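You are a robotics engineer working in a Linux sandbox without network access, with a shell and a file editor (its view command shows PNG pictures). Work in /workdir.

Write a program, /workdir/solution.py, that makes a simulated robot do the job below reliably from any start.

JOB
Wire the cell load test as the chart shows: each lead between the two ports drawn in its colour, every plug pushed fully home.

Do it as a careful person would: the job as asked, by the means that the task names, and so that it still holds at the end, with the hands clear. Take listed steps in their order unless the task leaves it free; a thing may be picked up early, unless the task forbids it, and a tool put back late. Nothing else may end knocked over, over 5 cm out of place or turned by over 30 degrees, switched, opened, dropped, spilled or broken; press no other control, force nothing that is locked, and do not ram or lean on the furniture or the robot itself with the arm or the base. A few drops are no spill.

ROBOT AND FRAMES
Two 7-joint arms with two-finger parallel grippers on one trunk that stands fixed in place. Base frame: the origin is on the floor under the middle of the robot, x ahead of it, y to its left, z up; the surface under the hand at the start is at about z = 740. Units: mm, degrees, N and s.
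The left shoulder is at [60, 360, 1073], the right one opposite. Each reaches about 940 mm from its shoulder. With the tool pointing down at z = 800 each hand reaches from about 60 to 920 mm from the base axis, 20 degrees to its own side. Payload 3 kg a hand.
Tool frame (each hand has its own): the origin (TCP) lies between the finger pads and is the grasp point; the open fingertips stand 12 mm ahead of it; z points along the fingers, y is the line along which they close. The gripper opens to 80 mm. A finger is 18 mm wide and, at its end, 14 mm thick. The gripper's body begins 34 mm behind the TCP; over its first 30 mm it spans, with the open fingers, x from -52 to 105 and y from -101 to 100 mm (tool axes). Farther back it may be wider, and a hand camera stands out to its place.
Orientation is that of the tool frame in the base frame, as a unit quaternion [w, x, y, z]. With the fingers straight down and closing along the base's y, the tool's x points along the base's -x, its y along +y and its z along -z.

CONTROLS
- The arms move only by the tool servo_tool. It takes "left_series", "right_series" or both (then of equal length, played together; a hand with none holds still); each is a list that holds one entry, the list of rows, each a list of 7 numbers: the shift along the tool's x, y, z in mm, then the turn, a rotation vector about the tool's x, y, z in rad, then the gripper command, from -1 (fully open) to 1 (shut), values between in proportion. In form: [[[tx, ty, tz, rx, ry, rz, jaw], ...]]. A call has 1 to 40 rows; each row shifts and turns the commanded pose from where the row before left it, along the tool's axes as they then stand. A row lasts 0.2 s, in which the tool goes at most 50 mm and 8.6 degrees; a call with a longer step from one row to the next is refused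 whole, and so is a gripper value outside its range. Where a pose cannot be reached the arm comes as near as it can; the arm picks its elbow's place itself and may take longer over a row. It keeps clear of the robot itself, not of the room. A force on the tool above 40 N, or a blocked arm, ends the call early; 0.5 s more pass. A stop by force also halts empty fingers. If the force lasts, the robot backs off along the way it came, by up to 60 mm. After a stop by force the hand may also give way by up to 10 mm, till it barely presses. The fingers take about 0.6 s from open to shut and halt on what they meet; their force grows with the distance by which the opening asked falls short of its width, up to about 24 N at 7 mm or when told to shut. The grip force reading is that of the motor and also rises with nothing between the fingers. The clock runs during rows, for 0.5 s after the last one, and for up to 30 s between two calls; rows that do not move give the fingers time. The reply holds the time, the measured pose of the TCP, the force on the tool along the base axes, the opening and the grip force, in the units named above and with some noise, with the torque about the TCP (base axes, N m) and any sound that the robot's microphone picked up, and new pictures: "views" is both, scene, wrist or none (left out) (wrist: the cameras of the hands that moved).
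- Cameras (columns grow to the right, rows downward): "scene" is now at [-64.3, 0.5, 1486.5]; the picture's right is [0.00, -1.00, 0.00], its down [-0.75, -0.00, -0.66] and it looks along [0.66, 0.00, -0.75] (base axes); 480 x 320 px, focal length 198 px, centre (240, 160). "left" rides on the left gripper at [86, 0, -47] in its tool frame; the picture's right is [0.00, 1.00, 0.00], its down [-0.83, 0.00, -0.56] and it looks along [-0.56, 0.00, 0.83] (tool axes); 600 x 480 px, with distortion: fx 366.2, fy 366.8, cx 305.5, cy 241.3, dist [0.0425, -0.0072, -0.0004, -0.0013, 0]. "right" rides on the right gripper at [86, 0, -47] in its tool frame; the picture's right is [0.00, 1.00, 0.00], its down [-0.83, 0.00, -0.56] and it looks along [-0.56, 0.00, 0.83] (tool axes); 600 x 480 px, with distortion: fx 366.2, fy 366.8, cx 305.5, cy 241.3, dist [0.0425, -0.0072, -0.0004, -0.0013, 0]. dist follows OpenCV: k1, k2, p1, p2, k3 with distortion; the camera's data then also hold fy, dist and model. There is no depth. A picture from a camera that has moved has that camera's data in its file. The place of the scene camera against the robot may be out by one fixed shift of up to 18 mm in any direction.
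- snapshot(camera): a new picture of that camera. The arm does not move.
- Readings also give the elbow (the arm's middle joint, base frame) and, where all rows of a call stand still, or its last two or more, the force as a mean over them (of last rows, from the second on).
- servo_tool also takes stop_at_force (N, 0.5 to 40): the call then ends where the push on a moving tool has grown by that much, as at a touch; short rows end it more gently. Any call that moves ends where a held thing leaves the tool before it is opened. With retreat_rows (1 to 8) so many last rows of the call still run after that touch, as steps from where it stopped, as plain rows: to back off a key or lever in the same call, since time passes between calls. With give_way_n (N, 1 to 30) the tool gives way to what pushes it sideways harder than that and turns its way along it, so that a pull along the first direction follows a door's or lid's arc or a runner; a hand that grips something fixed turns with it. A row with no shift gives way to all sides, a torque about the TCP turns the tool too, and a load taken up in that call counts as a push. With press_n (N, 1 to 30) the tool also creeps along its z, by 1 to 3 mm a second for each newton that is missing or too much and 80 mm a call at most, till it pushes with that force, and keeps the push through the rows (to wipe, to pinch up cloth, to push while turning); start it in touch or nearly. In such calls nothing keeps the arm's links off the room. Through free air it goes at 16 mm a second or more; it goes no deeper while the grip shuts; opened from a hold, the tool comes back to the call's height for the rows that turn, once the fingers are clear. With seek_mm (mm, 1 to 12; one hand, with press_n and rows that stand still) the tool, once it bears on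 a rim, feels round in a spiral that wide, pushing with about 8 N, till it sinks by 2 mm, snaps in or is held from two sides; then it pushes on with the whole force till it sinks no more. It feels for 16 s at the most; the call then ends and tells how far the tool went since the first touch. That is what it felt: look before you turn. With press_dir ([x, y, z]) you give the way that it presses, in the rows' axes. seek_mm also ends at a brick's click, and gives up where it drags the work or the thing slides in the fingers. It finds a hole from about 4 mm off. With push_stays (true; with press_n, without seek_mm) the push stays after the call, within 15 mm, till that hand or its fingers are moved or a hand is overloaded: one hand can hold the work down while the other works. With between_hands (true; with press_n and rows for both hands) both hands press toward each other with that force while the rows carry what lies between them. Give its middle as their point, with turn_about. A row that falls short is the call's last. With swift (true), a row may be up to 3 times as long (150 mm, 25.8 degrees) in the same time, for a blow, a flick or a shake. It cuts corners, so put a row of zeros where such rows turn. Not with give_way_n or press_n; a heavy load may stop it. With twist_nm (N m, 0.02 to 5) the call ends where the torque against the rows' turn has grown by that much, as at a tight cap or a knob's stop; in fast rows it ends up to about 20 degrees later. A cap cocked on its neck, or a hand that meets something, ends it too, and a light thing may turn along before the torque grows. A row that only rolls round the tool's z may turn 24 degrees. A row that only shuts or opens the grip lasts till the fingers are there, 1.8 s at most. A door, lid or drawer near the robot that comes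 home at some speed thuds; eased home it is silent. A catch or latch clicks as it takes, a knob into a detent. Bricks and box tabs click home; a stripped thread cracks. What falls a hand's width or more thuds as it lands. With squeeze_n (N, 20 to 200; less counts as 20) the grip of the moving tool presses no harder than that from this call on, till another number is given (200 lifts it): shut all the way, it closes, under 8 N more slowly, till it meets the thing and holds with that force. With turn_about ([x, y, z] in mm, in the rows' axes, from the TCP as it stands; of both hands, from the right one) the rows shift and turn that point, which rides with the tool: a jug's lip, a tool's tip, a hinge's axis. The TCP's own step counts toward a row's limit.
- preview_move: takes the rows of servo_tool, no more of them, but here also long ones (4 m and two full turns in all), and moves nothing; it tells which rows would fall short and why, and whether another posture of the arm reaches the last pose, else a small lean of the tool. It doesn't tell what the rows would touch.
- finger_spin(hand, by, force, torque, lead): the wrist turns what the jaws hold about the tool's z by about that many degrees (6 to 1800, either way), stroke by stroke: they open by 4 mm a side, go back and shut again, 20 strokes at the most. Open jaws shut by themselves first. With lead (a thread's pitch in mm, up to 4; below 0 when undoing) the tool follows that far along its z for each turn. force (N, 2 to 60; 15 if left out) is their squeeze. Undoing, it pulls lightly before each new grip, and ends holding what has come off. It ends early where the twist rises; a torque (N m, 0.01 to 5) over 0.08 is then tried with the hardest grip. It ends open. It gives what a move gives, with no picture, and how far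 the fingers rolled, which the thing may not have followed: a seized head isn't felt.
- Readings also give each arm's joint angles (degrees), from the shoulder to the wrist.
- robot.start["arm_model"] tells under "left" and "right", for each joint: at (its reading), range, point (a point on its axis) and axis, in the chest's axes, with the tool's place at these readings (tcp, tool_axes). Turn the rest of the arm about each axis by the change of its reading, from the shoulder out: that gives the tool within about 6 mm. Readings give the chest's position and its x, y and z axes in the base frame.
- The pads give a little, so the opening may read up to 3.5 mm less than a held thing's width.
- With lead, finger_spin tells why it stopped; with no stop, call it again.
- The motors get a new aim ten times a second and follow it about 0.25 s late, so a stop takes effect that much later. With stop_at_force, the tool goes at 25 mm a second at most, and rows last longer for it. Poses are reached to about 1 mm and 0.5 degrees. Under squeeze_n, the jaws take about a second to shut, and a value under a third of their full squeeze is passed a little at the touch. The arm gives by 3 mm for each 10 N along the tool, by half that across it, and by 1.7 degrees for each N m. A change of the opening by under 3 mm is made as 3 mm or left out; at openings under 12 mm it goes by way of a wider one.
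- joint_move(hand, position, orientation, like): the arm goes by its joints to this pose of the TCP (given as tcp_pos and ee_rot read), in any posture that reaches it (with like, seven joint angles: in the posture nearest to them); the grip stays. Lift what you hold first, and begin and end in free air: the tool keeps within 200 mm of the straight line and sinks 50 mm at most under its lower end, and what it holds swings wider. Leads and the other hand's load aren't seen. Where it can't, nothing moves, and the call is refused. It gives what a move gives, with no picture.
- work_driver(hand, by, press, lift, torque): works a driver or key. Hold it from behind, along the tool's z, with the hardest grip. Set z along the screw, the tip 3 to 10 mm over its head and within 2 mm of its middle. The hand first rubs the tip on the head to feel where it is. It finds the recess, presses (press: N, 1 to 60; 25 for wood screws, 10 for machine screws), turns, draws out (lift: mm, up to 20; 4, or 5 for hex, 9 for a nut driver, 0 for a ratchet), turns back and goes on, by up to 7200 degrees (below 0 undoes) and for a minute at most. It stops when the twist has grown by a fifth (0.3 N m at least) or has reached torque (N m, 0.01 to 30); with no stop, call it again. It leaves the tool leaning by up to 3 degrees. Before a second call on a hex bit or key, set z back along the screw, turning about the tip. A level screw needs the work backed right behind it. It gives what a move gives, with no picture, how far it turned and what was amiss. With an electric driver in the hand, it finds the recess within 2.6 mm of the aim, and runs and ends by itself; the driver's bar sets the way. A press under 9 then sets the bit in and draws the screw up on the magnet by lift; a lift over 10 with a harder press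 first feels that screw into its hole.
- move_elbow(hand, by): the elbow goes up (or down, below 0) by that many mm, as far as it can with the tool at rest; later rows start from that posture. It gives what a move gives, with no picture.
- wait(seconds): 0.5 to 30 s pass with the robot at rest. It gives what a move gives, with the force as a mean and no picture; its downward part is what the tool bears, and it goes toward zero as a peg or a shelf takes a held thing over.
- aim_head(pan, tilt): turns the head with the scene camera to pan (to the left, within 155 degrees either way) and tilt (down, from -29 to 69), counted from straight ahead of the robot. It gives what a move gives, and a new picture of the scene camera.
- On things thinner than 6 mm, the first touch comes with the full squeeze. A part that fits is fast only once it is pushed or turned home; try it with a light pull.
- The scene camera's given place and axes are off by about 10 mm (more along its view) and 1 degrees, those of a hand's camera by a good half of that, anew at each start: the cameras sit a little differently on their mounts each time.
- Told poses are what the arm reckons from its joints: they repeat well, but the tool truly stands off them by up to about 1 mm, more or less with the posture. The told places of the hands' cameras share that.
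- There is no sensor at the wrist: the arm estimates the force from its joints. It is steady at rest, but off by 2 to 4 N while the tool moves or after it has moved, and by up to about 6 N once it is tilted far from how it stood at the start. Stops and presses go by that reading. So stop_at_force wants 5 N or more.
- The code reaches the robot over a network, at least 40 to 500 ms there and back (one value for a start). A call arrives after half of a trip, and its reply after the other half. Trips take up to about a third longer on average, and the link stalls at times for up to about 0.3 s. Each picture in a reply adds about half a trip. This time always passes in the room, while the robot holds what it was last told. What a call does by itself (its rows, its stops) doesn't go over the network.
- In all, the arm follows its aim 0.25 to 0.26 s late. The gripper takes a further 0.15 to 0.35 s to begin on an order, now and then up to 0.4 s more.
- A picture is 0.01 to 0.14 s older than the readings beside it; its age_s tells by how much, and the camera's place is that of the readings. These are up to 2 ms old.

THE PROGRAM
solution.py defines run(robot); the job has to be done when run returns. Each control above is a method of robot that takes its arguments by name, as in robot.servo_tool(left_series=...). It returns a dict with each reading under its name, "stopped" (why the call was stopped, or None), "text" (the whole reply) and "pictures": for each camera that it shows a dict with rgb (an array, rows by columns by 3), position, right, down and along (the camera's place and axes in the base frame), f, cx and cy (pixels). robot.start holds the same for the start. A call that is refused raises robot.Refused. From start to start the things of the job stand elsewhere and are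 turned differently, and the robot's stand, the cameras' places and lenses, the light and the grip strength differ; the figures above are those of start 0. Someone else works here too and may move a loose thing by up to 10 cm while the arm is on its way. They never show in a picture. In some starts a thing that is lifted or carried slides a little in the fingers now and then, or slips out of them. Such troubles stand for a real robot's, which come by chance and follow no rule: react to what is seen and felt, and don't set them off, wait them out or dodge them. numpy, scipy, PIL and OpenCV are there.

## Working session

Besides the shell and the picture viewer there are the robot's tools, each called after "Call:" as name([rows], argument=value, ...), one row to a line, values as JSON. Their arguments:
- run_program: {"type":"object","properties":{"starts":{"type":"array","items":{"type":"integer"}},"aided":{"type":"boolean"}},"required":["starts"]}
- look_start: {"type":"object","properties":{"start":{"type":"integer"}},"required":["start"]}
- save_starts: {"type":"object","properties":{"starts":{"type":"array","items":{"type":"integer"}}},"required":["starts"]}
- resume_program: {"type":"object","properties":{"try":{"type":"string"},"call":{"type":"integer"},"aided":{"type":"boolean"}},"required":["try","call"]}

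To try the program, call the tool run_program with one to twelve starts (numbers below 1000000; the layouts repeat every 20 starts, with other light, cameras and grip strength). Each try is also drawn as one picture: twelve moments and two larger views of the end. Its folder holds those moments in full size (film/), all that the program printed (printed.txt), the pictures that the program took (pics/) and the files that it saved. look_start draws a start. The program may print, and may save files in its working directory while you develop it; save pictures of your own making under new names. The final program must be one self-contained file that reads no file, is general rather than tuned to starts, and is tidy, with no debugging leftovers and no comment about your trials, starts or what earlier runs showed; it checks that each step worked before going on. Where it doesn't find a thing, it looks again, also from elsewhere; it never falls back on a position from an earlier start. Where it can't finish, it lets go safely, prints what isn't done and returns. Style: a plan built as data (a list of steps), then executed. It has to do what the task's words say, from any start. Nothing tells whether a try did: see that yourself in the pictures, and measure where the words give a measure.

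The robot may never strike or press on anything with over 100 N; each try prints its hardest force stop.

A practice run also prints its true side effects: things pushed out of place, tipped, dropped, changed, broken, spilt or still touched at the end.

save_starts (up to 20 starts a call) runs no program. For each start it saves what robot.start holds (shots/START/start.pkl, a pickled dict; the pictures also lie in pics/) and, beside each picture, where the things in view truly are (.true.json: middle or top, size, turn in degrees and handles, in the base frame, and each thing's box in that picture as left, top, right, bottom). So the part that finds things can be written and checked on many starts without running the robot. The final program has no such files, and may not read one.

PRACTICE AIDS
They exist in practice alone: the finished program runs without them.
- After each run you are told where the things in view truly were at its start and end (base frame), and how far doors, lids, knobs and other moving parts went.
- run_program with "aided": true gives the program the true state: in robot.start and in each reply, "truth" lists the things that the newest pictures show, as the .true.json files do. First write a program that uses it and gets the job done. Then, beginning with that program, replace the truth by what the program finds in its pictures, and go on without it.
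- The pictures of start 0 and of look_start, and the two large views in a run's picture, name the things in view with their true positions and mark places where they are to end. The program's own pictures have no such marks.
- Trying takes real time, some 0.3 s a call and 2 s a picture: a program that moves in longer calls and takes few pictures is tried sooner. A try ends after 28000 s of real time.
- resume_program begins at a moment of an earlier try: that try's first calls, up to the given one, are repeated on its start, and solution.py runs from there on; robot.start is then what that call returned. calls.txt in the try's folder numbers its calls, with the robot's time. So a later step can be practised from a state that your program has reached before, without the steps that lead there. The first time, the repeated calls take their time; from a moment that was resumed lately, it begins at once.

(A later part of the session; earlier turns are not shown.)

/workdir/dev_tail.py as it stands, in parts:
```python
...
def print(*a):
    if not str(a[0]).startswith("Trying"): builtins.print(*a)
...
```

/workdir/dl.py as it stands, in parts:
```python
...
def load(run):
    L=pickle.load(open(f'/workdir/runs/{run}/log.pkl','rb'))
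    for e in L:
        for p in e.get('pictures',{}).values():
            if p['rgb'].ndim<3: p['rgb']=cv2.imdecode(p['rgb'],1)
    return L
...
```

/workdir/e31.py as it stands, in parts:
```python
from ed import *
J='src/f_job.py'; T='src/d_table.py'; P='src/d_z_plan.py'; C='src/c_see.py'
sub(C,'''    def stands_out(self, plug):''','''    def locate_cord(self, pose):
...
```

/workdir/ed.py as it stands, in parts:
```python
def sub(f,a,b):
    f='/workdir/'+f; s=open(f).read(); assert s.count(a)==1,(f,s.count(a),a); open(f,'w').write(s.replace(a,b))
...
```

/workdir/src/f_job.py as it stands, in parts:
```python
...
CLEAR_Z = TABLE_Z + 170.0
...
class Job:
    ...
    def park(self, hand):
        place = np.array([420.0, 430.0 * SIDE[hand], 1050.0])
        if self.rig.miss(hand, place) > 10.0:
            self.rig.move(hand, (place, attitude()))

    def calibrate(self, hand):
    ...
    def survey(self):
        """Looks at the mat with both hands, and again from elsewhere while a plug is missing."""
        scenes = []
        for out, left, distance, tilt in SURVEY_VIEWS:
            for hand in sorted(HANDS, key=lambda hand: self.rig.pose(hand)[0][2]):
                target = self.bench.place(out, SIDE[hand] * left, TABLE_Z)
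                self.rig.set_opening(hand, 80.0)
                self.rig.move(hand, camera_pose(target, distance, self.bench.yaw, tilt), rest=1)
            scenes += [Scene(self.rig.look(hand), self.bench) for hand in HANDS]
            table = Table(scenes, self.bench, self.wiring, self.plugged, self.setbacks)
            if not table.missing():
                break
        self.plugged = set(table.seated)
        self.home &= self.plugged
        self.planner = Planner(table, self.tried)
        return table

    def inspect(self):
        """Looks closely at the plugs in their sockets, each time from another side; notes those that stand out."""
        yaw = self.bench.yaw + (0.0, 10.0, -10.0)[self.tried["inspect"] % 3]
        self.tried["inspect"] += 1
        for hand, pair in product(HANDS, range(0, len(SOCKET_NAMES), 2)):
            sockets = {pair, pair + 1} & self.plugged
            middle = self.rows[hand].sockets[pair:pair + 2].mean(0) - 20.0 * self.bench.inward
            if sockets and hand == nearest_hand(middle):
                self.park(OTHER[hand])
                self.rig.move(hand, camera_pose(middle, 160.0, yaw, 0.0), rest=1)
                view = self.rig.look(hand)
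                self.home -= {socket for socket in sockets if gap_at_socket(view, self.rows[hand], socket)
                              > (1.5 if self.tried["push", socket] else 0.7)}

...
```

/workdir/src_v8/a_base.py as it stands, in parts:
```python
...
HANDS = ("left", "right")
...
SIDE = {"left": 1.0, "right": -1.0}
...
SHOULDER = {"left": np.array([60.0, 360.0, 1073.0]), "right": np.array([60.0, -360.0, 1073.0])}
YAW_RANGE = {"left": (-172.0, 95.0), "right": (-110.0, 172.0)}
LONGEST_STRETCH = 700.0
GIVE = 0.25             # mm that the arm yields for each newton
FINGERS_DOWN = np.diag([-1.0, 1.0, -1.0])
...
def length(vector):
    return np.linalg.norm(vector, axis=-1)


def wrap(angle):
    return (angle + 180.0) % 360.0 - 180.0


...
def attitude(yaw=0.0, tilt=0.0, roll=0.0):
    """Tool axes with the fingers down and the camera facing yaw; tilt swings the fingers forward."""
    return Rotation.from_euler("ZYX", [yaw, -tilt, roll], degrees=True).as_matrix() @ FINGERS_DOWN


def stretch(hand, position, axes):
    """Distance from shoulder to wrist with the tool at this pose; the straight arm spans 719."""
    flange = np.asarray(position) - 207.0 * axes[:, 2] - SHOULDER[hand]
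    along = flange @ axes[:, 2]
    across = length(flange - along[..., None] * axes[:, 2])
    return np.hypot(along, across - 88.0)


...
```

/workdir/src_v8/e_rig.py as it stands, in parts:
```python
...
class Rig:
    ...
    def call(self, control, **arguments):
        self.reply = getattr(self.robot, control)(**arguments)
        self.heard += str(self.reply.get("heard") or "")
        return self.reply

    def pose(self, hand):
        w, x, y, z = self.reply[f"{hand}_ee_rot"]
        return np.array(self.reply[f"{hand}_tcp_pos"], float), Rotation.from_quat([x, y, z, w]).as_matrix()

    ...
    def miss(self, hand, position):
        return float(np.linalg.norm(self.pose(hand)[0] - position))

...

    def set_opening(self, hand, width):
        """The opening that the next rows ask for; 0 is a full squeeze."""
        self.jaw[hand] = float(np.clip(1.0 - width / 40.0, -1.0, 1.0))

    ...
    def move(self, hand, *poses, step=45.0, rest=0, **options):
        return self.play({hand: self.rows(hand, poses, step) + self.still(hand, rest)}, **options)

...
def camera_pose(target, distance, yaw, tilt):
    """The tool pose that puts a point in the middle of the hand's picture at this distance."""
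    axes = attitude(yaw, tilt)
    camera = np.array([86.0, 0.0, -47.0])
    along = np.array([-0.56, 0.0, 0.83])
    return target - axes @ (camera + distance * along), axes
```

```bash
cd /workdir && cat src/d_table.py
```

```text
# ---------------------------------------------------------------- the state of the bench

MAP_DEPTH, MAP_HALF = 380.0, 420.0


def distance_to(marks):
    return cv2.distanceTransform((~marks).astype(np.uint8), cv2.DIST_L2, 3)


def seated_plug(bench, socket, colour=""):
    return Plug(colour, bench.sockets[socket] - SEATED_OUT * bench.inward, bench.yaw)


def cord_curve(one, other):
    """The line that a cord is likely to take between two plugs."""
    start, end = (plug.point(SLEEVE_END) for plug in (one, other))
    t = np.linspace(0.0, 1.0, 21)[:, None]
    handle = 200.0
    for _ in range(6):
        curve = ((1 - t) ** 3 * start + 3 * t * (1 - t) ** 2 * (start - handle * heading(one.yaw))
                 + 3 * t ** 2 * (1 - t) * (end - handle * heading(other.yaw)) + t ** 3 * end)
        handle *= (CORD_LENGTH / length(np.diff(curve, axis=0)).sum()) ** 1.5
    return curve


def trace_cord(seen, plug, reach=CORD_LENGTH):
    """The cord as far as it can be followed from a plug: a pose every 5 mm, facing back to the plug."""
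    own = COLOURS.index(plug.colour)
    turns = np.arange(-24.0, 24.1, 3.0)
    trail, unseen = [Plug(plug.colour, at_height(plug.point(SLEEVE_END), TABLE_Z + 3.0), plug.yaw)], 0
    while len(trail) <= reach / 5.0 and unseen < 5:
        tries = Plug(plug.colour, trail[-1].centre, trail[-1].yaw + turns[:, None])
        leads = seen.leads(tries.point(np.arange(-18.0, -2.0, 2.0))).mean(1)
        score = 0.75 * leads[:, own] + 0.25 * leads.sum(1) + 0.1 - 0.003 * np.abs(turns)
        unseen = unseen + 1 if leads[:, own].max() < 0.25 else 0
        weight = np.maximum(score - 0.8 * score.max(), 0.0)
        yaw = wrap(trail[-1].yaw + weight @ turns / weight.sum())
        trail.append(Plug(plug.colour, trail[-1].centre - 5.0 * heading(yaw), yaw))
    return trail[:len(trail) - unseen]


class Table:
    """What a survey shows: which sockets hold their plug, where the loose plugs lie, and all cords."""

    def __init__(self, scenes, bench, wiring, plugged, setbacks):
        self.scenes, self.bench, self.wiring, self.setbacks = scenes, bench, wiring, setbacks
        out, left = np.meshgrid(np.arange(MAP_DEPTH), np.arange(-MAP_HALF, MAP_HALF), indexing="ij")
        self.grid = bench.place(out, left, LYING_Z)
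        distances = np.array([length(self.grid - scene.view.position) + 1e3 * ~scene.view.in_sight(self.grid)
                              for scene in scenes])
        maps = [scene.leads(self.grid - 2.0 * UP) * (bench.out(self.grid) > 4.0)[..., None] for scene in scenes]
        nearest = distances.argmin(0)[..., None]
        self.map = np.choose(nearest, maps)
        self.rgb = np.choose(nearest, [scene.view.sample(self.grid - 2.0 * UP) for scene in scenes])
        maps = [leads * (distance < distances.min(0) + 60.0)[..., None] for leads, distance in zip(maps, distances)]
        self.seated = {socket: seated_plug(bench, socket, wiring[socket])
                       for socket in plugged if self.holds_plug(socket)}
        self.loose = {}
        for colour in COLOURS:
            found = [replace(plug, score=self.trust(plug))
                     for scene, leads in zip(scenes, maps) for plug in scene.find_plugs(colour, self.grid, leads)
                     if not self.is_seated(plug, scene.view)]
            wanted = len(self.free_sockets(colour))
            self.loose[colour] = [plug for plug in distinct(found) if plug.score > 0.55][:wanted]

    def holds_plug(self, socket):
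        """False if the pictures show that the plug has left its socket."""
        body = seated_plug(self.bench, socket).point(np.arange(-13.0, 6.0, 2.0)[:, None], np.array([-3.5, 0.0, 3.5]))
        seen = [scene.leads(body).mean((0, 1)) for scene in self.scenes if scene.view.in_sight(body).all()]
        own = COLOURS.index(self.wiring[socket])
        return max((0.4 * leads[own] + 0.6 * leads.sum() for leads in seen), default=1.0) > 0.5

    def is_seated(self, plug, view):
        """Whether a sighting is that of a plug in a socket, taken for one on the mat."""
        raised = view.meets(plug.centre, SOCKET_Z)
        return any(length(other.point(np.arange(-30.0, 21.0, 5.0)) - raised).min() < 8.0
                   for other in self.seated.values() if other.colour == plug.colour)

    def failures(self, pose, radius=8.0):
        """How often a try at this lead has failed about here."""
        return sum(failed.colour == pose.colour and length(failed.centre - pose.centre) < radius
                   for failed in self.setbacks)

    def trust(self, plug):
        return plug.score - 0.02 * self.failures(plug) - 0.15 * ramp(self.bench.off_mat(plug.centre), 0.0, 15.0)

    def sockets(self, colour):
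        return tuple(socket for socket, drawn in enumerate(self.wiring) if drawn == colour)

    def free_sockets(self, colour):
        return [socket for socket in self.sockets(colour) if socket not in self.seated]

    def finished(self):
        return [colour for colour in COLOURS if not self.free_sockets(colour)]

    def plugs(self):
        return [plug for plugs in self.loose.values() for plug in plugs] + list(self.seated.values())

    def others(self, plug):
        return [other for other in self.plugs() if other is not plug]

    def partner(self, plug):
        return next((other for other in self.others(plug) if other.colour == plug.colour), None)

    def missing(self):
        return [colour for colour in COLOURS if len(self.loose[colour]) < len(self.free_sockets(colour))]

    def pixels(self, points):
        return np.stack([self.bench.left(points) + MAP_HALF, self.bench.out(points)], -1)

    def at(self, image, points):
        """An image on the survey's grid, read at points."""
        return look_up(image, self.pixels(points))

    def leads(self, points):
        return self.at(self.map, points)

    def trail(self, plug, reach=CORD_LENGTH):
        """The traced cord of a loose plug, or of one in a socket."""
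        view = min((scene.view for scene in self.scenes), key=lambda view: length(view.position - plug.centre))
        return trace_cord(self, replace(plug, centre=view.meets(plug.centre, LYING_Z)), reach)

    def towing_hand(self, plug):
        """The hand that lays this plug's lead so that the bend set in its cord faces the robot."""
        turning = wrap(np.diff([pose.yaw for pose in self.trail(plug, 0.75 * CORD_LENGTH)])).sum()
        return "right" if turning > 0 else "left"

    def crossings(self, plug):
        """The leads that meet a plug's cord: how far along it, their colour and whether they lie on top."""
        own = COLOURS.index(plug.colour)
        cuts = np.vstack([pose.point(-np.arange(5.0)[:, None], np.arange(-6.0, 6.1, 0.5)) for pose in self.trail(plug)])
        leads, rgb, middle = self.leads(cuts), self.at(self.rgb, cuts), slice(9, 16)
        found = []
        for other in set(range(len(COLOURS))) - {own}:
            met = leads[:, 4:-4, other].sum(1) > 4.0
            for start, end in np.flatnonzero(np.diff(np.r_[0, met, 0])).reshape(-1, 2):
                near = slice(max(start - 10, 0), end + 10)
                weights = leads[near][..., [own, other]] ** 4 + 1e-9
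                mine, theirs = np.einsum("ijk,ijc->kc", weights, rgb[near]) / weights.sum((0, 1))[:, None]
                # A cord that lies on top keeps its colour all the way across the other.
                break_up = length(rgb[start:end, middle] - mine).min(1) / max(length(theirs - mine), 1.0)
                place = start + break_up.argmax()
                on_plug = any(length(body.centre - cuts[place, 12]) < 22.0 for body in self.loose[COLOURS[other]])
                found.append((place, COLOURS[other], break_up.max() > 0.55 and not on_plug))
        return found

    def far_apart(self, one, other):
        """Whether two plugged-in leads would be stretched if they were linked like a chain."""
        first, second = (SOCKET_OFFSETS[list(self.sockets(colour))].mean() for colour in (one, other))
        return abs(first - second) > CORD_LENGTH - 110.0

    def linked(self):
        """The colours of finished leads that are far apart but meet, and so pull at each other."""
        marks = {colour: self.cord_marks(colour) & (self.bench.out(self.grid) > 50.0) for colour in self.finished()}
        return {colour for pair in combinations(marks, 2) for colour in pair if self.far_apart(*pair)
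                and distance_to(marks[pair[0]])[marks[pair[1]]].min(initial=np.inf) < 4.0}

    def marks(self, colours):
        """An image of where the leads of these colours show."""
        taken = self.map[..., [COLOURS.index(colour) for colour in colours]].sum(-1) > 0.5
        return cv2.morphologyEx(taken.astype(np.uint8), cv2.MORPH_OPEN, np.ones((2, 2), np.uint8)) > 0

    def cord_marks(self, colour):
        """The marks of a finished lead, without any that its cord cannot reach."""
        ends = [seated_plug(self.bench, socket).point(SLEEVE_END) for socket in self.sockets(colour)]
        return self.marks([colour]) & (sum(length(self.grid - end) for end in ends) < CORD_LENGTH + 25.0)

    def clearance(self, colours):
        """An image of the distance to the nearest lead of these colours."""
        return distance_to(self.marks(colours))

    def loop_clearance(self, colour):
        """An image of the distance to the part of the mat that a lead's loop takes in, or will once it is finished."""
        ends = [seated_plug(self.bench, socket) for socket in self.sockets(colour)]
        cord = cord_curve(*ends) if self.free_sockets(colour) else self.grid[self.cord_marks(colour)]
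        outline = np.vstack([cord, *(end.point(BODY_HALF) for end in ends)])
        corners = cv2.convexHull(np.rint(self.pixels(outline)).astype(np.int32))
        return distance_to(cv2.fillConvexPoly(np.zeros(self.grid.shape[:2], np.uint8), corners, 1) > 0)


# ---------------------------------------------------------------- choosing a grasp

GRASP_Z = TABLE_Z + 15.7
CORD_GRASP_Z = TABLE_Z + 12.9
HOVER_Z = TABLE_Z + 80.0
FINGER_THICKNESS = 14.5
CORD_OPENING = 14.0
DRAW_MARGIN = 20.0      # a plug is drawn this far beyond a cord that lay over its own

# Points on the gripper's underside, camera and fingers, in tool axes.
GRIPPER_HULL = np.array([(x, y, -34.0) for x in (-22.0, 22.0) for y in np.linspace(-101.0, 101.0, 41)]
                        + [(x, y, -34.0) for x in np.linspace(-22.0, 22.0, 11) for y in (-101.0, 101.0)]
                        + [(x, y, -40.0) for x in (-52.0, 70.0, 88.0, 105.0) for y in (-20.0, 20.0)]
                        + [(x, y, -25.0) for x in (-11.0, 11.0) for y in (-36.0, 36.0)])
# Tilt and roll of the hand at a grasp; a roll lifts one end of the gripper over the instruments.
LEANS = ((0.0, 0.0), (6.0, 0.0), (12.0, 0.0), (0.0, -7.0), (0.0, 7.0))


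@dataclass
class Grasp:
    """A hand's hold on a plug's body."""
    hand: str
    jaws: Plug              # where the tool is and which way it faces
    along: float            # how far ahead of the plug's middle that is
    tilt: float
    roll: float
    opening: float
    clutter: np.ndarray     # how much of each lead is in the fingers' way; 1 or more in all rules it out
    cost: float

    @property
    def axes(self):
        return attitude(self.jaws.yaw, self.tilt, self.roll)

    def place(self, plug):
        """Where the tool is when it holds the plug at this pose."""
        return plug.point(self.along) + (self.jaws.centre[2] - LYING_Z) * UP

    def reaches(self, bench, plug):
        return can_pose(bench, self.hand, self.place(plug), plug.yaw, self.tilt)

    def can_insert(self, bench, socket):
        return -11.0 < self.along < 5.0 and self.reaches(bench, seated_plug(bench, socket))


def can_pose(bench, hand, position, yaw, tilt, roll=0.0):
    """Whether the arm reaches the pose with the gripper clear of the instruments."""
    low, high = YAW_RANGE[hand]
    axes = attitude(yaw, tilt, roll)
    hull = position + GRIPPER_HULL @ axes.T
    out, left = bench.out(hull), bench.left(hull)
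    knocks = any(((out < -back) & (hull[:, 2] < TABLE_Z + top) & (np.abs(left - middle) < half)).any()
                 for back, top, middle, half in INSTRUMENT_TOPS)
    return low <= wrap(yaw) <= high and stretch(hand, position, axes) < LONGEST_STRETCH and not knocks


def clutter(seen, held, jaws, opening, others):
    """How much of each lead is in the way of fingers that come down round a plug's body or a cord."""
    on_body = jaws.centre[2] == GRASP_Z
    along, aside = np.meshgrid(np.arange(-11.0, 11.1), np.arange(-30.0, 30.1), indexing="ij")
    points = at_height(jaws.point(along, aside), LYING_Z if on_body else TABLE_Z + 3.0)
    leads = seen.leads(points)
    off_axis = np.abs((points - held.centre) @ heading(held.yaw + 90.0))
    leads[off_axis < (8.5 if on_body else 5.5), COLOURS.index(held.colour)] = 0.0
    covered = np.abs(aside) < opening / 2 + FINGER_THICKNESS
    # Fingers on a plug's body stay just above cords that lie flat; fingers on a cord do not.
    weight = np.select([off_axis < 4.0, np.abs(aside) < opening / 2 + 1.0, covered],
                       [1 / 25.0, 1 / 130.0, 1 / 700.0] if on_body else [1 / 25.0, 1 / 25.0, 1 / 30.0], 0.0)
    amounts = np.einsum("ij,ijk->k", weight, np.where(leads > 0.5, leads, 0.0))
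    for other in others:
        offset = points[covered & (np.abs(along) < 10.0)] - other.centre
        ahead, beside = offset @ heading(other.yaw), np.abs(offset @ heading(other.yaw + 90.0))
        stiff_from = SLEEVE_END if other.centre[2] < GRASP_Z else SLEEVE_END - 25.0
        inside = ((np.abs(ahead) < BODY_HALF + 1.0) & (beside < BODY_RADIUS + 1.2)
                  | (ahead > stiff_from) & (ahead < PIN_END) & (beside < 4.0))
        amounts[COLOURS.index(other.colour)] += inside.sum() / 28.0
    return amounts


def find_grasps(seen, bench, plug, others, setbacks):
    """The ways to take a lying plug, cheapest first."""
    failures = [failed for failed in setbacks
                if failed.colour == plug.colour and length(failed.centre - plug.centre) < 40.0]
    found = []
    for along, skew in product((-3.0, -7.0, 2.0, -10.0, 11.0), (0.0, -12.0, 12.0, -24.0, 24.0)):
        jaws = Plug(plug.colour, at_height(plug.point(along), GRASP_Z), wrap(plug.yaw + skew))
        opening = 17.0 + 0.45 * abs(skew)
        amounts = clutter(seen, plug, jaws, opening, others)
        amounts[COLOURS.index(plug.colour)] += sum(0.7 if length(failed.centre - jaws.centre) < 14.0 else 0.35
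                                                   for failed in failures)
        for hand, (tilt, roll) in product(HANDS, LEANS):
            if can_pose(bench, hand, jaws.centre, jaws.yaw, tilt, roll):
                cost = (amounts.sum() + abs(along + 3.0) / 40.0 + (abs(skew) + tilt) / 80.0 + abs(roll) / 30.0
                        + stretch(hand, jaws.centre, FINGERS_DOWN) / 1e4)
                found.append(Grasp(hand, jaws, along, tilt, roll, opening, amounts, cost))
    return sorted(found, key=lambda grasp: grasp.cost)


@dataclass
class Draw:
    """A way to slide a plug by its cord: the hand, its hold, where that goes and the leads that the plug passes."""
    hand: str
    hold: Plug
    end: np.ndarray
    passes: set


def find_draw(table, plug, loops, beyond, loose_crossings):
    """The best way to slide a plug to a free place, or None.

    The plug has to come out of these loops and past the place that lies so far along its cord.
    It should stop short of the loose leads that cross its cord, which it would rake along.
    """
    bench, others, trail = table.bench, table.others(plug), table.trail(plug, 0.7 * CORD_LENGTH)
    anchors = [other.point(SLEEVE_END) for other in table.seated.values() if other.colour == plug.colour]
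    holds = [replace(pose, centre=at_height(pose.centre, CORD_GRASP_Z)) for pose in trail]
    hindrances = [clutter(table, pose, hold, CORD_OPENING, others).sum() + 0.7 * table.failures(hold, 14.0)
                  for pose, hold in zip(trail, holds)]

    def passed(distance):
        return {colour for place, colour in loose_crossings if place < distance - 10.0}

    options = []
    for index, rest in enumerate(trail):
        margins = [table.at(loop, rest.centre) for loop in loops]
        if min(5.0 * index - beyond, bench.out(rest.centre) - 40.0, *margins) >= DRAW_MARGIN:
            distance = 5.0 * index - SLEEVE_END
            crowding = clutter(table, rest, replace(rest, centre=at_height(rest.centre, GRASP_Z)), 17.0, others).sum()
            cost = 2.0 * min(crowding, 1.5) + distance / 300.0 + 3.0 * ramp(bench.out(rest.centre), 250.0, 290.0)
            cost += 2.0 * len(passed(distance))
            options += [(cost + hindrances[later] + (later - index + abs(swing) / 4.0) / 30.0, distance, later, swing)
                        for later in range(max(index, 1), len(trail)) if hindrances[later] < 1.0
                        for swing in (0.0, -25.0, 25.0, -50.0, 50.0)]
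    for _, distance, index, swing in sorted(options):
        hold = holds[index]
        end = hold.centre + distance * heading(bearing(hold.centre - plug.centre) + swing)
        taut = any(length(end - anchor) > CORD_LENGTH - 5.0 * index - 15.0 for anchor in anchors)
        if not taut and bench.out(end) > 60.0 and abs(bench.left(end)) < MAT_LEFT:
            hands = sorted(HANDS, key=lambda hand: stretch(hand, hold.centre, FINGERS_DOWN))
            for yaw, hand in product((hold.yaw, wrap(hold.yaw + 180.0)), hands):
                if all(can_pose(bench, hand, place, yaw, 0.0) for place in (hold.centre, end)):
                    return Draw(hand, replace(hold, yaw=yaw), end, passed(distance))
    return None


def hooked_length(seen, plug):
    """How far a plug has to be drawn back to come out from under cords, which rise toward the sockets."""
    along = np.arange(SLEEVE_END, PIN_END + 4.0)
    aside = np.where(along > BODY_HALF, 1.0, 0.3)[:, None] * [-4.5, -3.5, 3.5, 4.5]
    points = plug.point(along[:, None], aside)
    rise = (SOCKET_Z - LYING_Z) * ramp(seen.bench.out(points), 120.0, 50.0)[..., None] * UP
    foreign = np.delete(seen.leads(np.array([points, points + rise])), COLOURS.index(plug.colour), -1).sum(-1)
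    crossed = np.convolve(foreign.mean(2).max(0), np.ones(5), "same") > 1.6
    own = seen.share(plug.point(along[:, None], np.array([-10.5, 10.5])), plug.colour)
    crossed |= cv2.dilate(own, np.ones((15, 1))).min(1) > 0.6
    return PIN_END + 5.0 - along[crossed][0] if crossed.any() else 0.0
```

```bash
cd /workdir && cat > t51.py <<'E'
import pickle,sys,glob,numpy as np
from scipy.spatial.transform import Rotation
exec(open('src/a_base.py').read())
np.set_printoptions(precision=1,suppress=True,linewidth=200)
R=[]
for f in sorted(glob.glob('runs/03[0-8]_start*/log.pkl')):
    L=pickle.load(open(f,'rb'))
    for e in L:
        if e['tag']=='table' or e['ctl']=='snapshot': continue
        for h in HANDS:
            p=np.array(e[h+'_tcp_pos']); w,x,y,z=e[h+'_ee_rot']; ax=Rotation.from_quat([x,y,z,w]).as_matrix()
            q=e[h+'_joint angles']
            R.append((f.split('/')[1],e['n'],e['tag'],h,p,ax,q,stretch(h,p,ax),length((p-SHOULDER[h])[:2]),any('out of reach' in k and k.startswith(h) for k in e)))
pickle.dump(R,open('joints.pkl','wb'))
print(len(R))
runs=sorted({r[0] for r in R})
for run in runs:
    rr=[r for r in R if r[0]==run]
    m=min(rr,key=lambda r:r[6][5]); 
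    o=[(r[1],r[2],r[3][0]) for r in rr if r[9]]
    if m[6][5]<22 or o: print(run,m[1],m[2],m[3],m[4],m[6],round(m[7]),round(m[8]),'max|q5|',max(abs(r[6][4]) for r in rr),o[:4])
E
python3 t51.py; python3 -c "
import pickle
s=pickle.load(open('/workdir/shots/0/start.pkl','rb'))
for j in s['arm_model']['left'] if isinstance(s['arm_model']['left'],list) else s['arm_model']['left'].items(): print(j)
"
```

```text
23876
030_start80 34 calibrate left [655.3 136.  851.7] [11.4, 30.7, 2.0, 121.6, -52.7, -3.2, 46.0] 465 636 max|q5| 68.1 []
030_start81 5 calibrate right [ 652.1 -256.8  869.8] [21.1, 24.4, -18.0, 129.6, -51.0, -4.5, 59.7] 428 601 max|q5| 51.4 []
030_start82 22 calibrate left [666.3 182.3 868.4] [29.2, 27.5, -17.4, 124.7, -40.8, -0.2, 56.3] 460 632 max|q5| 51.8 []
030_start83 5 calibrate right [ 618.8 -202.3  869.1] [32.1, 22.8, -23.7, 130.9, -63.3, -3.2, 76.3] 410 581 max|q5| 67.9 []
030_start84 5 calibrate right [ 563.1 -251.7  869.4] [7.6, 15.4, -4.3, 134.9, -105.4, 0.8, 109.0] 343 515 max|q5| 105.4 []
030_start85 34 calibrate left [607.   86.9 851.2] [22.8, 28.2, -4.7, 122.8, -71.6, -2.7, 71.3] 441 611 max|q5| 93.4 []
030_start86 112 plug_in right [ 632.7 -257.9  773.8] [21.3, 36.3, -16.0, 129.0, -33.7, -9.4, 44.8] 443 582 max|q5| 118.1 [(335, 'let_go', 'l')]
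030_start87 34 calibrate left [606.5  88.1 852. ] [22.7, 28.0, -4.7, 122.9, -72.1, -2.5, 72.0] 440 610 max|q5| 94.9 []
030_start88 22 calibrate left [665.1 180.7 869. ] [28.6, 27.2, -16.7, 124.8, -40.6, -0.2, 55.9] 460 631 max|q5| 51.3 []
030_start89 34 calibrate left [606.2 187.7 851.7] [30.1, 27.7, -24.7, 128.9, -72.4, -16.5, 67.0] 402 573 max|q5| 99.1 []
031_start90 34 calibrate left [607.7  86.8 852.1] [25.0, 28.3, -7.0, 122.8, -71.2, -3.4, 71.6] 441 612 max|q5| 96.1 []
031_start91 5 calibrate right [ 667.5 -308.4  869.8] [9.1, 24.6, -8.7, 131.5, -27.1, -6.8, 28.9] 435 610 max|q5| 48.3 [(26, 'calibrate', 'l')]
031_start92 5 calibrate right [ 611.6 -326.   869.3] [18.3, 20.1, -21.6, 141.2, -37.1, -13.0, 37.3] 379 553 max|q5| 55.4 []
031_start93 34 calibrate left [606.6  87.6 851.8] [24.9, 28.3, -7.0, 122.8, -72.3, -3.6, 72.8] 440 611 max|q5| 96.9 []
031_start94 34 calibrate left [607.   86.3 851.6] [23.8, 28.4, -5.9, 122.3, -73.9, -3.3, 73.8] 440 612 max|q5| 94.2 []
031_start95 34 calibrate left [657.2 136.7 851.2] [13.3, 30.9, -0.1, 121.4, -53.0, -3.9, 47.0] 466 638 max|q5| 66.0 []
031_start96 34 calibrate left [607.3 137.3 851.5] [21.1, 27.2, -9.3, 124.4, -80.6, -7.3, 76.5] 420 591 max|q5| 91.1 []
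031_start97 5 calibrate right [ 665.4 -256.8  869. ] [19.6, 25.6, -15.2, 129.2, -37.4, -5.1, 44.6] 441 614 max|q5| 50.9 []
031_start98 5 calibrate right [ 581.2 -264.2  869.4] [47.6, 23.1, -46.8, 141.0, -59.6, -15.9, 68.2] 358 530 max|q5| 89.8 []
031_start99 5 calibrate right [ 672.2 -207.6  869.1] [22.5, 27.0, -13.7, 124.6, -43.5, -0.4, 55.5] 459 631 max|q5| 52.9 []
032_start100 34 calibrate left [656.1 137.6 851.9] [11.5, 30.7, 1.5, 121.7, -53.1, -3.8, 46.3] 464 636 max|q5| 67.0 []
032_start101 5 calibrate right [ 668.8 -255.4  869.9] [18.4, 25.7, -14.0, 128.1, -39.6, -3.7, 47.4] 444 618 max|q5| 52.0 []
032_start105 34 calibrate left [606.3  87.5 851.5] [24.6, 28.2, -6.6, 123.0, -71.4, -3.2, 71.9] 440 610 max|q5| 96.2 []
032_start106 13 calibrate right [ 572.5 -181.9  864.6] [58.2, 24.7, -47.0, 136.7, -66.9, -9.3, 87.6] 374 543 max|q5| 118.6 []
032_start112 5 calibrate right [ 609.4 -310.3  869.2] [29.1, 22.1, -32.9, 138.5, -53.6, -13.6, 57.3] 378 552 max|q5| 60.2 []
032_start113 34 calibrate left [606.4  86.2 852.6] [23.4, 28.1, -5.3, 122.8, -72.5, -2.8, 72.9] 440 611 max|q5| 96.8 []
032_start114 34 calibrate left [606.9  87.7 851.4] [23.8, 28.2, -5.9, 122.8, -72.3, -2.9, 71.9] 440 611 max|q5| 97.6 []
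032_start117 5 calibrate right [ 665.4 -256.4  870.1] [18.9, 25.4, -14.9, 128.3, -43.0, -3.7, 50.5] 441 614 max|q5| 51.6 []
032_start119 5 calibrate right [ 661.8 -213.2  869.6] [24.7, 26.0, -16.3, 127.3, -41.6, -2.6, 53.0] 447 619 max|q5| 51.8 []
032_start134 34 calibrate left [606.2  88.  852.2] [23.3, 28.1, -5.5, 123.1, -71.4, -3.4, 71.4] 439 610 max|q5| 95.8 []
034_start112 11 pick_up right [ 526.  -308.9  758.2] [15.4, 26.4, -6.8, 140.6, 12.8, 13.3, 25.2] 395 469 max|q5| 21.6 []
035_start102 22 calibrate left [665.7 182.  869.3] [27.7, 27.2, -16.1, 124.4, -43.4, 0.5, 58.3] 460 631 max|q5| 52.3 []
035_start103 5 calibrate right [ 618.3 -203.7  869.6] [30.3, 22.5, -22.2, 131.0, -64.2, -3.1, 76.2] 409 580 max|q5| 64.2 []
035_start104 5 calibrate right [ 575.9 -269.7  869.3] [50.3, 23.5, -49.9, 142.1, -59.2, -16.7, 68.9] 352 524 max|q5| 73.5 []
035_start107 34 calibrate left [607.5  87.6 851.5] [23.3, 28.3, -5.4, 122.7, -72.1, -2.9, 72.1] 441 612 max|q5| 97.3 []
035_start108 22 calibrate left [664.1 181.9 870.5] [27.4, 26.9, -15.9, 124.6, -44.3, 0.2, 59.2] 458 630 max|q5| 52.8 []
035_start109 34 calibrate left [606.6 187.6 852.4] [27.6, 27.6, -22.5, 126.9, -79.9, -15.3, 73.8] 403 573 max|q5| 100.2 [(239, 'survey', 'r')]
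035_start110 34 calibrate left [606.7  86.8 851.6] [23.8, 28.3, -5.9, 122.7, -72.7, -3.3, 72.9] 440 611 max|q5| 96.5 []
035_start111 5 calibrate right [ 662.5 -303.2  869.2] [13.3, 24.3, -12.4, 132.1, -29.1, -6.5, 33.1] 432 605 max|q5| 43.3 [(26, 'calibrate', 'l')]
035_start115 34 calibrate left [656.3 135.7 851.7] [12.2, 30.7, 1.2, 121.6, -52.4, -3.5, 46.5] 465 637 max|q5| 71.4 []
035_start116 34 calibrate left [607.1 137.6 851.7] [19.5, 27.3, -7.9, 123.4, -85.1, -6.9, 80.2] 420 591 max|q5| 93.5 []
035_start118 13 calibrate right [ 574.6 -133.6  864.9] [62.8, 24.9, -41.9, 138.9, -32.5, -6.6, 59.8] 395 562 max|q5| 112.8 []
035_start126 5 calibrate right [ 564.  -312.5  869.7] [47.0, 22.4, -51.9, 145.9, -56.7, -20.2, 60.8] 334 506 max|q5| 68.4 []
036_start109 27 do right [ 436.9 -217.9  773.6] [4.0, 18.8, 11.7, 152.5, -22.9, 10.0, -25.1] 328 403 max|q5| 39.5 []
037_start109 38 do right [ 374.9 -166.9  772.8] [10.8, 16.8, 13.2, 157.8, -30.3, 6.6, 27.8] 296 369 max|q5| 41.1 []
038_start124 5 calibrate right [ 579.4 -265.   869.4] [47.6, 22.9, -46.7, 142.1, -56.4, -16.8, 64.5] 355 528 max|q5| 78.6 []
038_start129 260 survey left [362.8 266.4 828. ] [72.2, 30.0, -70.0, 150.9, -112.1, -33.7, 118.7] 220 317 max|q5| 115.6 [(151, 'let_go', 'l'), (152, 'survey', 'l'), (156, 'survey', 'l'), (172, 'let_go', 'l')]
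038_start130 34 calibrate left [607.2  87.2 851.7] [22.9, 28.1, -4.8, 122.9, -71.4, -2.6, 71.4] 441 611 max|q5| 92.4 []
038_start132 5 calibrate right [ 618.9 -305.5  868.7] [23.7, 21.7, -25.8, 138.1, -45.3, -11.7, 49.0] 388 562 max|q5| 54.7 []
038_start136 34 calibrate left [605.3 136.7 851.9] [20.7, 27.1, -8.8, 123.6, -85.3, -6.8, 81.2] 418 589 max|q5| 91.1 []
038_start144 13 calibrate right [ 577.8 -129.7  865. ] [57.0, 24.3, -38.6, 134.8, -53.9, -3.9, 78.9] 400 567 max|q5| 108.9 []
038_start149 206 carry left [408.3 165.4 832.9] [13.6, 27.2, 20.0, 122.3, 163.3, -33.2, -147.9] 314 399 max|q5| 165.1 [(141, 'let_go', 'l'), (142, 'survey', 'l'), (146, 'survey', 'l'), (150, 'survey', 'l')]
038_start150 34 calibrate left [605.5  86.1 851.6] [26.6, 28.3, -8.7, 122.8, -72.3, -4.2, 73.3] 439 610 max|q5| 98.8 []
038_start152 5 calibrate right [ 612.3 -319.5  869.5] [22.2, 21.3, -27.3, 137.9, -54.6, -12.4, 55.7] 381 554 max|q5| 56.1 []
038_start156 34 calibrate left [605.6 138.7 851.6] [19.2, 27.0, -7.5, 124.0, -84.5, -6.6, 79.8] 418 589 max|q5| 93.4 []
('at', [7.25, -10.77, 6.53, 136.91, 1.5, 53.81, 12.78])
('range', [[-164.0, 164.0], [-99.0, 99.0], [-164.0, 164.0], [6.0, 174.0], [-164.0, 164.0], [-33.0, 179.0], [-209.0, 119.0]])
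('point', [[60.0, 360.0, 0.0], [60.0, 360.0, 0.0], [1.4, 367.5, 310.4], [80.1, 348.0, 325.8], [429.3, 266.5, 165.5], [429.3, 266.5, 165.5], [515.1, 247.1, 58.5]])
('axis', [[0.0, 0.0, -1.0], [0.1262, 0.992, 0.0], [0.1854, -0.0236, -0.9824], [0.2363, 0.9715, 0.0213], [-0.787, 0.1785, 0.5906], [0.2213, 0.9752, 0.0002], [0.0002, -0.0002, 1.0]])
('slides', [False, False, False, False, False, False, False])
('tcp', [515.1, 247.1, -41.5])
('tool_axes', [[-1.0, 0.0001, 0.0002], [0.0001, 1.0, 0.0002], [-0.0002, 0.0002, -1.0]])
```

```bash
cd /workdir && cat > t52.py <<'E'
import pickle,numpy as np
np.set_printoptions(precision=1,suppress=True,linewidth=200)
R=pickle.load(open('joints.pkl','rb'))
runs=sorted({r[0] for r in R})
for run in runs:
    rr=[r for r in R if r[0]==run and r[2] not in('calibrate',) and r[1]>45]
    if not rr: continue
    m=min(rr,key=lambda r:r[7]); m6=min(rr,key=lambda r:r[6][5]); m5=max(rr,key=lambda r:abs(r[6][4]))
    sv=[r for r in rr if r[2]=='survey']
    print(run[4:],'minstretch',round(m[7]),m[2][:6],m[3][0],m[4],'q4',m[6][3],'| q6',m6[6][5],m6[2][:6],round(m6[7]),'| q5',m5[6][4],m5[2][:6], '| survey q1,q3,q5', [round(max(abs(r[6][i]) for r in sv)) for i in (0,2,4)])
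E
python3 t52.py
```

```text
start80 minstretch 332 press r [ 419.3 -430.4 1048.8] q4 152.6 | q6 18.1 do 407 | q5 -39.0 reach_ | survey q1,q3,q5 [23, 36, 7]
start81 minstretch 331 press l [ 419.2  428.9 1048.7] q4 152.8 | q6 11.0 do 346 | q5 -29.9 reach_ | survey q1,q3,q5 [16, 25, 4]
start82 minstretch 332 inspec l [ 419.3  429.4 1050.2] q4 152.7 | q6 23.2 carry 443 | q5 -33.7 reach_ | survey q1,q3,q5 [20, 28, 5]
start83 minstretch 192 let_go r [ 318.6 -265.3  909.1] q4 171.5 | q6 -2.6 do 210 | q5 67.9 let_go | survey q1,q3,q5 [123, 138, 31]
start84 minstretch 280 let_go r [303.4 -88.3 909.8] q4 162.1 | q6 5.0 do 292 | q5 -33.0 pick_u | survey q1,q3,q5 [20, 35, 8]
start85 minstretch 332 pick_u r [ 419.5 -430.  1048.7] q4 149.2 | q6 11.3 let_go 346 | q5 77.5 lay_do | survey q1,q3,q5 [84, 87, 47]
start86 minstretch 287 pick_u r [ 426.6 -299.7  820.5] q4 160.8 | q6 -9.4 plug_i 443 | q5 -51.3 reach_ | survey q1,q3,q5 [43, 37, 5]
start87 minstretch 332 inspec l [ 419.5  431.4 1048.2] q4 152.6 | q6 15.5 pick_u 417 | q5 -34.4 reach_ | survey q1,q3,q5 [20, 33, 6]
start88 minstretch 331  r [ 419.9 -430.3 1048.1] q4 152.8 | q6 16.0 reach_ 425 | q5 -38.7 reach_ | survey q1,q3,q5 [21, 28, 7]
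start89 minstretch 308 let_go l [288.6  42.  910.1] q4 157.0 | q6 9.4 do 318 | q5 -32.9 reach_ | survey q1,q3,q5 [27, 38, 9]
start90 minstretch 307 let_go r [ 389.3 -147.2  909.5] q4 157.2 | q6 7.7 do 318 | q5 -28.6 reach_ | survey q1,q3,q5 [26, 31, 9]
start91 minstretch 331 pick_u l [ 417.6  429.3 1048.9] q4 152.9 | q6 19.5 reach_ 404 | q5 41.6 reach_ | survey q1,q3,q5 [44, 41, 15]
start92 minstretch 331 press l [ 417.3  428.5 1051. ] q4 152.7 | q6 16.2 pick_u 543 | q5 -23.5 pick_u | survey q1,q3,q5 [14, 27, 3]
start93 minstretch 332 press l [ 417.6  429.3 1050.4] q4 152.7 | q6 9.2 plug_i 462 | q5 -32.4 pick_u | survey q1,q3,q5 [21, 33, 8]
start94 minstretch 331 press l [ 418.1  430.5 1048.6] q4 152.8 | q6 11.2 plug_i 462 | q5 -39.1 reach_ | survey q1,q3,q5 [24, 36, 7]
start95 minstretch 331 pick_u l [ 418.8  430.4 1049.5] q4 152.6 | q6 17.5 plug_i 529 | q5 -37.1 reach_ | survey q1,q3,q5 [26, 36, 9]
start96 minstretch 230 let_go l [303.4 162.9 910.5] q4 169.4 | q6 7.5 pick_u 346 | q5 -72.2 do | survey q1,q3,q5 [126, 123, 47]
start97 minstretch 331 do l [ 418.3  429.1 1049.3] q4 152.9 | q6 28.1 reach_ 528 | q5 41.2 do | survey q1,q3,q5 [52, 46, 30]
start98 minstretch 251 let_go l [340.7 177.6 909.9] q4 166.4 | q6 4.3 do 264 | q5 89.8 reach_ | survey q1,q3,q5 [84, 89, 37]
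start99 minstretch 332  r [ 419.3 -430.  1048.7] q4 152.5 | q6 8.5 pick_u 470 | q5 -45.7 reach_ | survey q1,q3,q5 [24, 28, 13]
start100 minstretch 332 do l [ 419.5  429.8 1048.5] q4 152.7 | q6 17.9 do 401 | q5 -38.9 plug_i | survey q1,q3,q5 [23, 36, 7]
start101 minstretch 332 press r [ 419.  -430.  1051.2] q4 152.5 | q6 12.6 do 367 | q5 -36.2 reach_ | survey q1,q3,q5 [19, 28, 5]
start105 minstretch 331 inspec l [ 418.6  429.7 1049.4] q4 152.9 | q6 10.4 do 345 | q5 -35.4 reach_ | survey q1,q3,q5 [21, 33, 7]
start106 minstretch 332  r [ 419.6 -430.  1049.4] q4 152.7 | q6 8.4 reach_ 429 | q5 -45.4 reach_ | survey q1,q3,q5 [18, 34, 4]
start112 minstretch 332 pick_u l [ 419.1  430.1 1048.4] q4 152.6 | q6 13.8 pick_u 396 | q5 -28.2 pick_u | survey q1,q3,q5 [22, 37, 7]
start113 minstretch 317 let_go l [372.5 108.6 910.5] q4 155.4 | q6 10.0 do 327 | q5 -36.3 plug_i | survey q1,q3,q5 [21, 31, 6]
start114 minstretch 331 inspec l [ 418.5  430.7 1048.8] q4 152.9 | q6 11.6 let_go 345 | q5 -33.1 reach_ | survey q1,q3,q5 [20, 33, 5]
start117 minstretch 332 pick_u l [ 419.3  429.9 1048.2] q4 152.8 | q6 23.5 reach_ 548 | q5 -31.0 reach_ | survey q1,q3,q5 [16, 26, 8]
start119 minstretch 332 press l [ 419.4  430.3 1050. ] q4 152.5 | q6 8.1 pick_u 469 | q5 -35.0 reach_ | survey q1,q3,q5 [16, 24, 6]
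start134 minstretch 331 inspec l [ 418.7  429.9 1048.6] q4 152.8 | q6 11.5 do 346 | q5 -32.8 reach_ | survey q1,q3,q5 [20, 32, 6]Traceback (most recent call last):
  File "/workdir/t52.py", line 10, in <module>
    print(run[4:],'minstretch',round(m[7]),m[2][:6],m[3][0],m[4],'q4',m[6][3],'| q6',m6[6][5],m6[2][:6],round(m6[7]),'| q5',m5[6][4],m5[2][:6], '| survey q1,q3,q5', [round(max(abs(r[6][i]) for r in sv)) for i in (0,2,4)])
                                                                                                                                                                            ~~~^^^^^^^^^^^^^^^^^^^^^^^^^^
ValueError: max() iterable argument is empty
```

```bash
cd /workdir && cp -r src src_v9 && python3 - <<'E'
from ed import *
sub('src/a_base.py','LONGEST_STRETCH = 700.0\n','SHORTEST_STRETCH, LONGEST_STRETCH = 275.0, 700.0        # closer in, the wrist flips over\nEASY_POSTURE = [0.0, 0.0, 0.0, 150.0, 0.0, 35.0, 0.0]\n')
sub('src/d_table.py','''    return low <= wrap(yaw) <= high and stretch(hand, position, axes) < LONGEST_STRETCH and not knocks
''','''    in_reach = SHORTEST_STRETCH < stretch(hand, position, axes) < LONGEST_STRETCH
    return low <= wrap(yaw) <= high and in_reach and not knocks
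''')
sub('src/e_rig.py','''    def set_opening(self, hand, width):''','''    def twisted(self, hand):
        """Whether the joints that roll the shoulder, upper arm and forearm have wound far round."""
        return np.abs(self.reply[f"{hand}_joint angles"])[[0, 2, 4]].max() > 100.0

    def untwist(self, hand, position):
        """Goes by the joints to the easy posture, with the fingers down at this place."""
        try:
            self.call("joint_move", hand=hand, position=position.tolist(), orientation=[0.0, 0.0, 1.0, 0.0],
                      like=EASY_POSTURE)
        except self.robot.Refused as refusal:
            print(f"The {hand} arm stays as it is: {refusal}")

    def set_opening(self, hand, width):''')
sub('src/f_job.py','''        place = np.array([420.0, 430.0 * SIDE[hand], 1050.0])
        if self.rig.miss(hand, place) > 10.0:
            self.rig.move(hand, (place, attitude()))
''','''        """Takes a hand out of the way, and there puts its arm right if that has got into an awkward posture."""
        rig, place = self.rig, np.array([420.0, 430.0 * SIDE[hand], 1050.0])
        if rig.miss(hand, place) > 10.0:
            rig.move(hand, (place, attitude()))
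        if (rig.twisted(hand) or rig.miss(hand, place) > 30.0) and rig.pose(hand)[0][2] > CLEAR_Z - 30.0:
            rig.untwist(hand, place)

    def aim(self, hand, pose):
        """Brings a hand's camera to a pose, by way of the parking place if the arm has trouble with it."""
        self.rig.move(hand, pose, rest=1)
        if self.rig.twisted(hand) or self.rig.miss(hand, pose[0]) > 10.0:
            self.park(hand)
            self.rig.move(hand, pose, rest=1)
''')
sub('src/f_job.py','''                self.rig.move(hand, camera_pose(target, distance, self.bench.yaw, tilt), rest=1)
            scenes +=''','''                self.aim(hand, camera_pose(target, distance, self.bench.yaw, tilt))
            scenes +=''')
sub('src/f_job.py','''                self.rig.move(hand, camera_pose(middle, 160.0, yaw, 0.0), rest=1)
''','''                self.aim(hand, camera_pose(middle, 160.0, yaw, 0.0))
''')
E
sh mk.sh; cat res.py res_tail.py; cat t48.py; cat t49.py; sed -n 125,145p runs/038_start149/calls.txt | cut -c1-150
python3 - <<'E'
import pickle,numpy as np
R=pickle.load(open('/workdir/joints.pkl','rb'))
import collections
P=[r for r in R if np.linalg.norm(r[4]-[420,430*(1 if r[3]=='left' else -1),1050])<40 and not r[0].startswith('038_start129') and not r[0].startswith('038_start149')]
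d=np.array([np.linalg.norm(r[4]-[420,430*(1 if r[3]=='left' else -1),1050]) for r in P]); print(len(P),np.percentile(d,[50,99,100]))
q=np.array([r[6] for r in P]); print(np.percentile(q,[0,1,50,99,100],axis=0).round())
E
```

```text
import sys,pickle,os,numpy as np
run,n=sys.argv[1],int(sys.argv[2])
L=pickle.load(open(f'/workdir/runs/{run}/log.pkl','rb'))
e=[e for e in L if e['tag']=='table' and e['n']<=n][-1]
ls=lambda a:[float(x) for x in a]
open('res_tail.py','w').write(f'''
def restore(job):
    job.bench=Bench(np.array({ls(e['bench'][0])}),{e['bench'][1]})
    job.rows={{h:Bench(np.array(m),y) for h,(m,y) in { {h:(ls(m),y) for h,(m,y) in e['rows'].items()} }.items()}}
    job.rig.mount={{h:np.array(m) for h,m in { {h:ls(m) for h,m in e['mount'].items()} }.items()}}
    job.wiring=('yellow','blue','yellow','blue','red','black','red','green','green','black')
    job.plugged=set({sorted(e['plugged'])}); job.home=set(job.plugged)
Job.restore=restore
PLAN=[Step('restore'),Step('wire')]
''')
os.system('sh mk.sh res_tail.py '+' '.join(sys.argv[3:]))

def restore(job):
    job.bench=Bench(np.array([674.5263209429932, 62.26789292202262, 764.9328703481384]),0.03618734052911458)
    job.rows={h:Bench(np.array(m),y) for h,(m,y) in {'left': ([674.5263209429932, 62.26789292202262, 764.9328703481384], 0.03618734052911458), 'right': ([674.6532747087039, 62.37894241311433, 765.7275976890677], -0.024782220829705732)}.items()}
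    job.rig.mount={h:np.array(m) for h,m in {'left': [-1.0030546921642365, -6.65641332556451, -3.06398553855578, -0.19351336686778156, -0.1711800139685293, -0.15093166652673293], 'right': [0.4915921589503687, 0.5527606072194204, -4.894879138150076, 0.048469501313693424, 0.07338724297065641, -0.3089173387424794]}.items()}
    job.wiring=('yellow','blue','yellow','blue','red','black','red','green','green','black')
    job.plugged=set([1, 3, 4, 5, 6, 7, 8, 9]); job.home=set(job.plugged)
Job.restore=restore
PLAN=[Step('restore'),Step('wire')]
from t22 import *
T=[]
for a in sys.argv[1:]:
    run,_,sel=a.partition(':')
    for i,(e,f) in enumerate(tabs(run)):
        if str(e['n']) in sel.split(','):
            t=f(); p=Planner(t,Counter()); s=p.plan(); im=np.ascontiguousarray(t.rgb[:300,::-1][:,280:700].clip(0,255).astype(np.uint8))
            px=lambda q:(int(139-t.bench.left(q)),int(t.bench.out(q)))
            for plug in p.draws:
                tr=t.trail(plug,0.7*CORD_LENGTH); d=p.draws[plug]
                h=[clutter(t,q,replace(q,centre=at_height(q.centre,CORD_GRASP_Z)),CORD_OPENING,t.others(plug)).sum() for q in tr]
                for q,x in zip(tr,h): cv2.circle(im,px(q.centre),1,(255,255,255) if x<1 else (255,0,255),-1)
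                if d: cv2.arrowedLine(im,px(d.hold.centre),px(d.end),(0,255,255),1)
            cv2.putText(im,f'{run[-2:]}:{e["n"]} '+fmt(s[:3]),(5,290),0,.6,(255,255,255),2); T.append(im)
sheet(T,3,scale=1.15)
from t22 import *
import re,os
for k in range(20):
    runs=[r for r in sorted(os.listdir('runs')) if re.match(r'03[0125]_start\d+$',r) and int(r[9:])%20==k]
    r=runs[-1]; e,f=next(tabs(r)); new=fmt(Planner(f(),Counter()).plan())
    old=re.search(r'plan (.*)',open(f'runs/{r}/trace.txt').read()).group(1)
    print(k,r,'same' if old==new else f'\n   old {old}\n   new {new}')
125 345.1 s servo_tool
126 348.1 s servo_tool
127 350.6 s servo_tool
128 356.8 s servo_tool
129 359.3 s servo_tool
130 362.1 s servo_tool
131 362.7 s snapshot
132 363.7 s snapshot
133 368.6 s servo_tool
134 371.8 s servo_tool
135 372.3 s snapshot
136 374.4 s servo_tool
137 377.0 s servo_tool
138 379.6 s servo_tool
139 387.0 s servo_tool
140 389.4 s servo_tool
141 397.2 s servo_tool
142 399.1 s servo_tool
143 402.2 s servo_tool
144 402.8 s snapshot
145 403.7 s snapshot
10394 [1.23693169 2.83031797 3.65650106]
[[-126.  -58. -138.  148.  -51.   58.  -49.]
 [ -32.  -35.  -27.  151.  -18.   58.  -21.]
 [ -14.  -31.    3.  152.    2.   59.  -12.]
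 [  18.  -30.   21.  153.   13.   66.    4.]
 [ 124.   64.  124.  153.   46.   84.   32.]]
```

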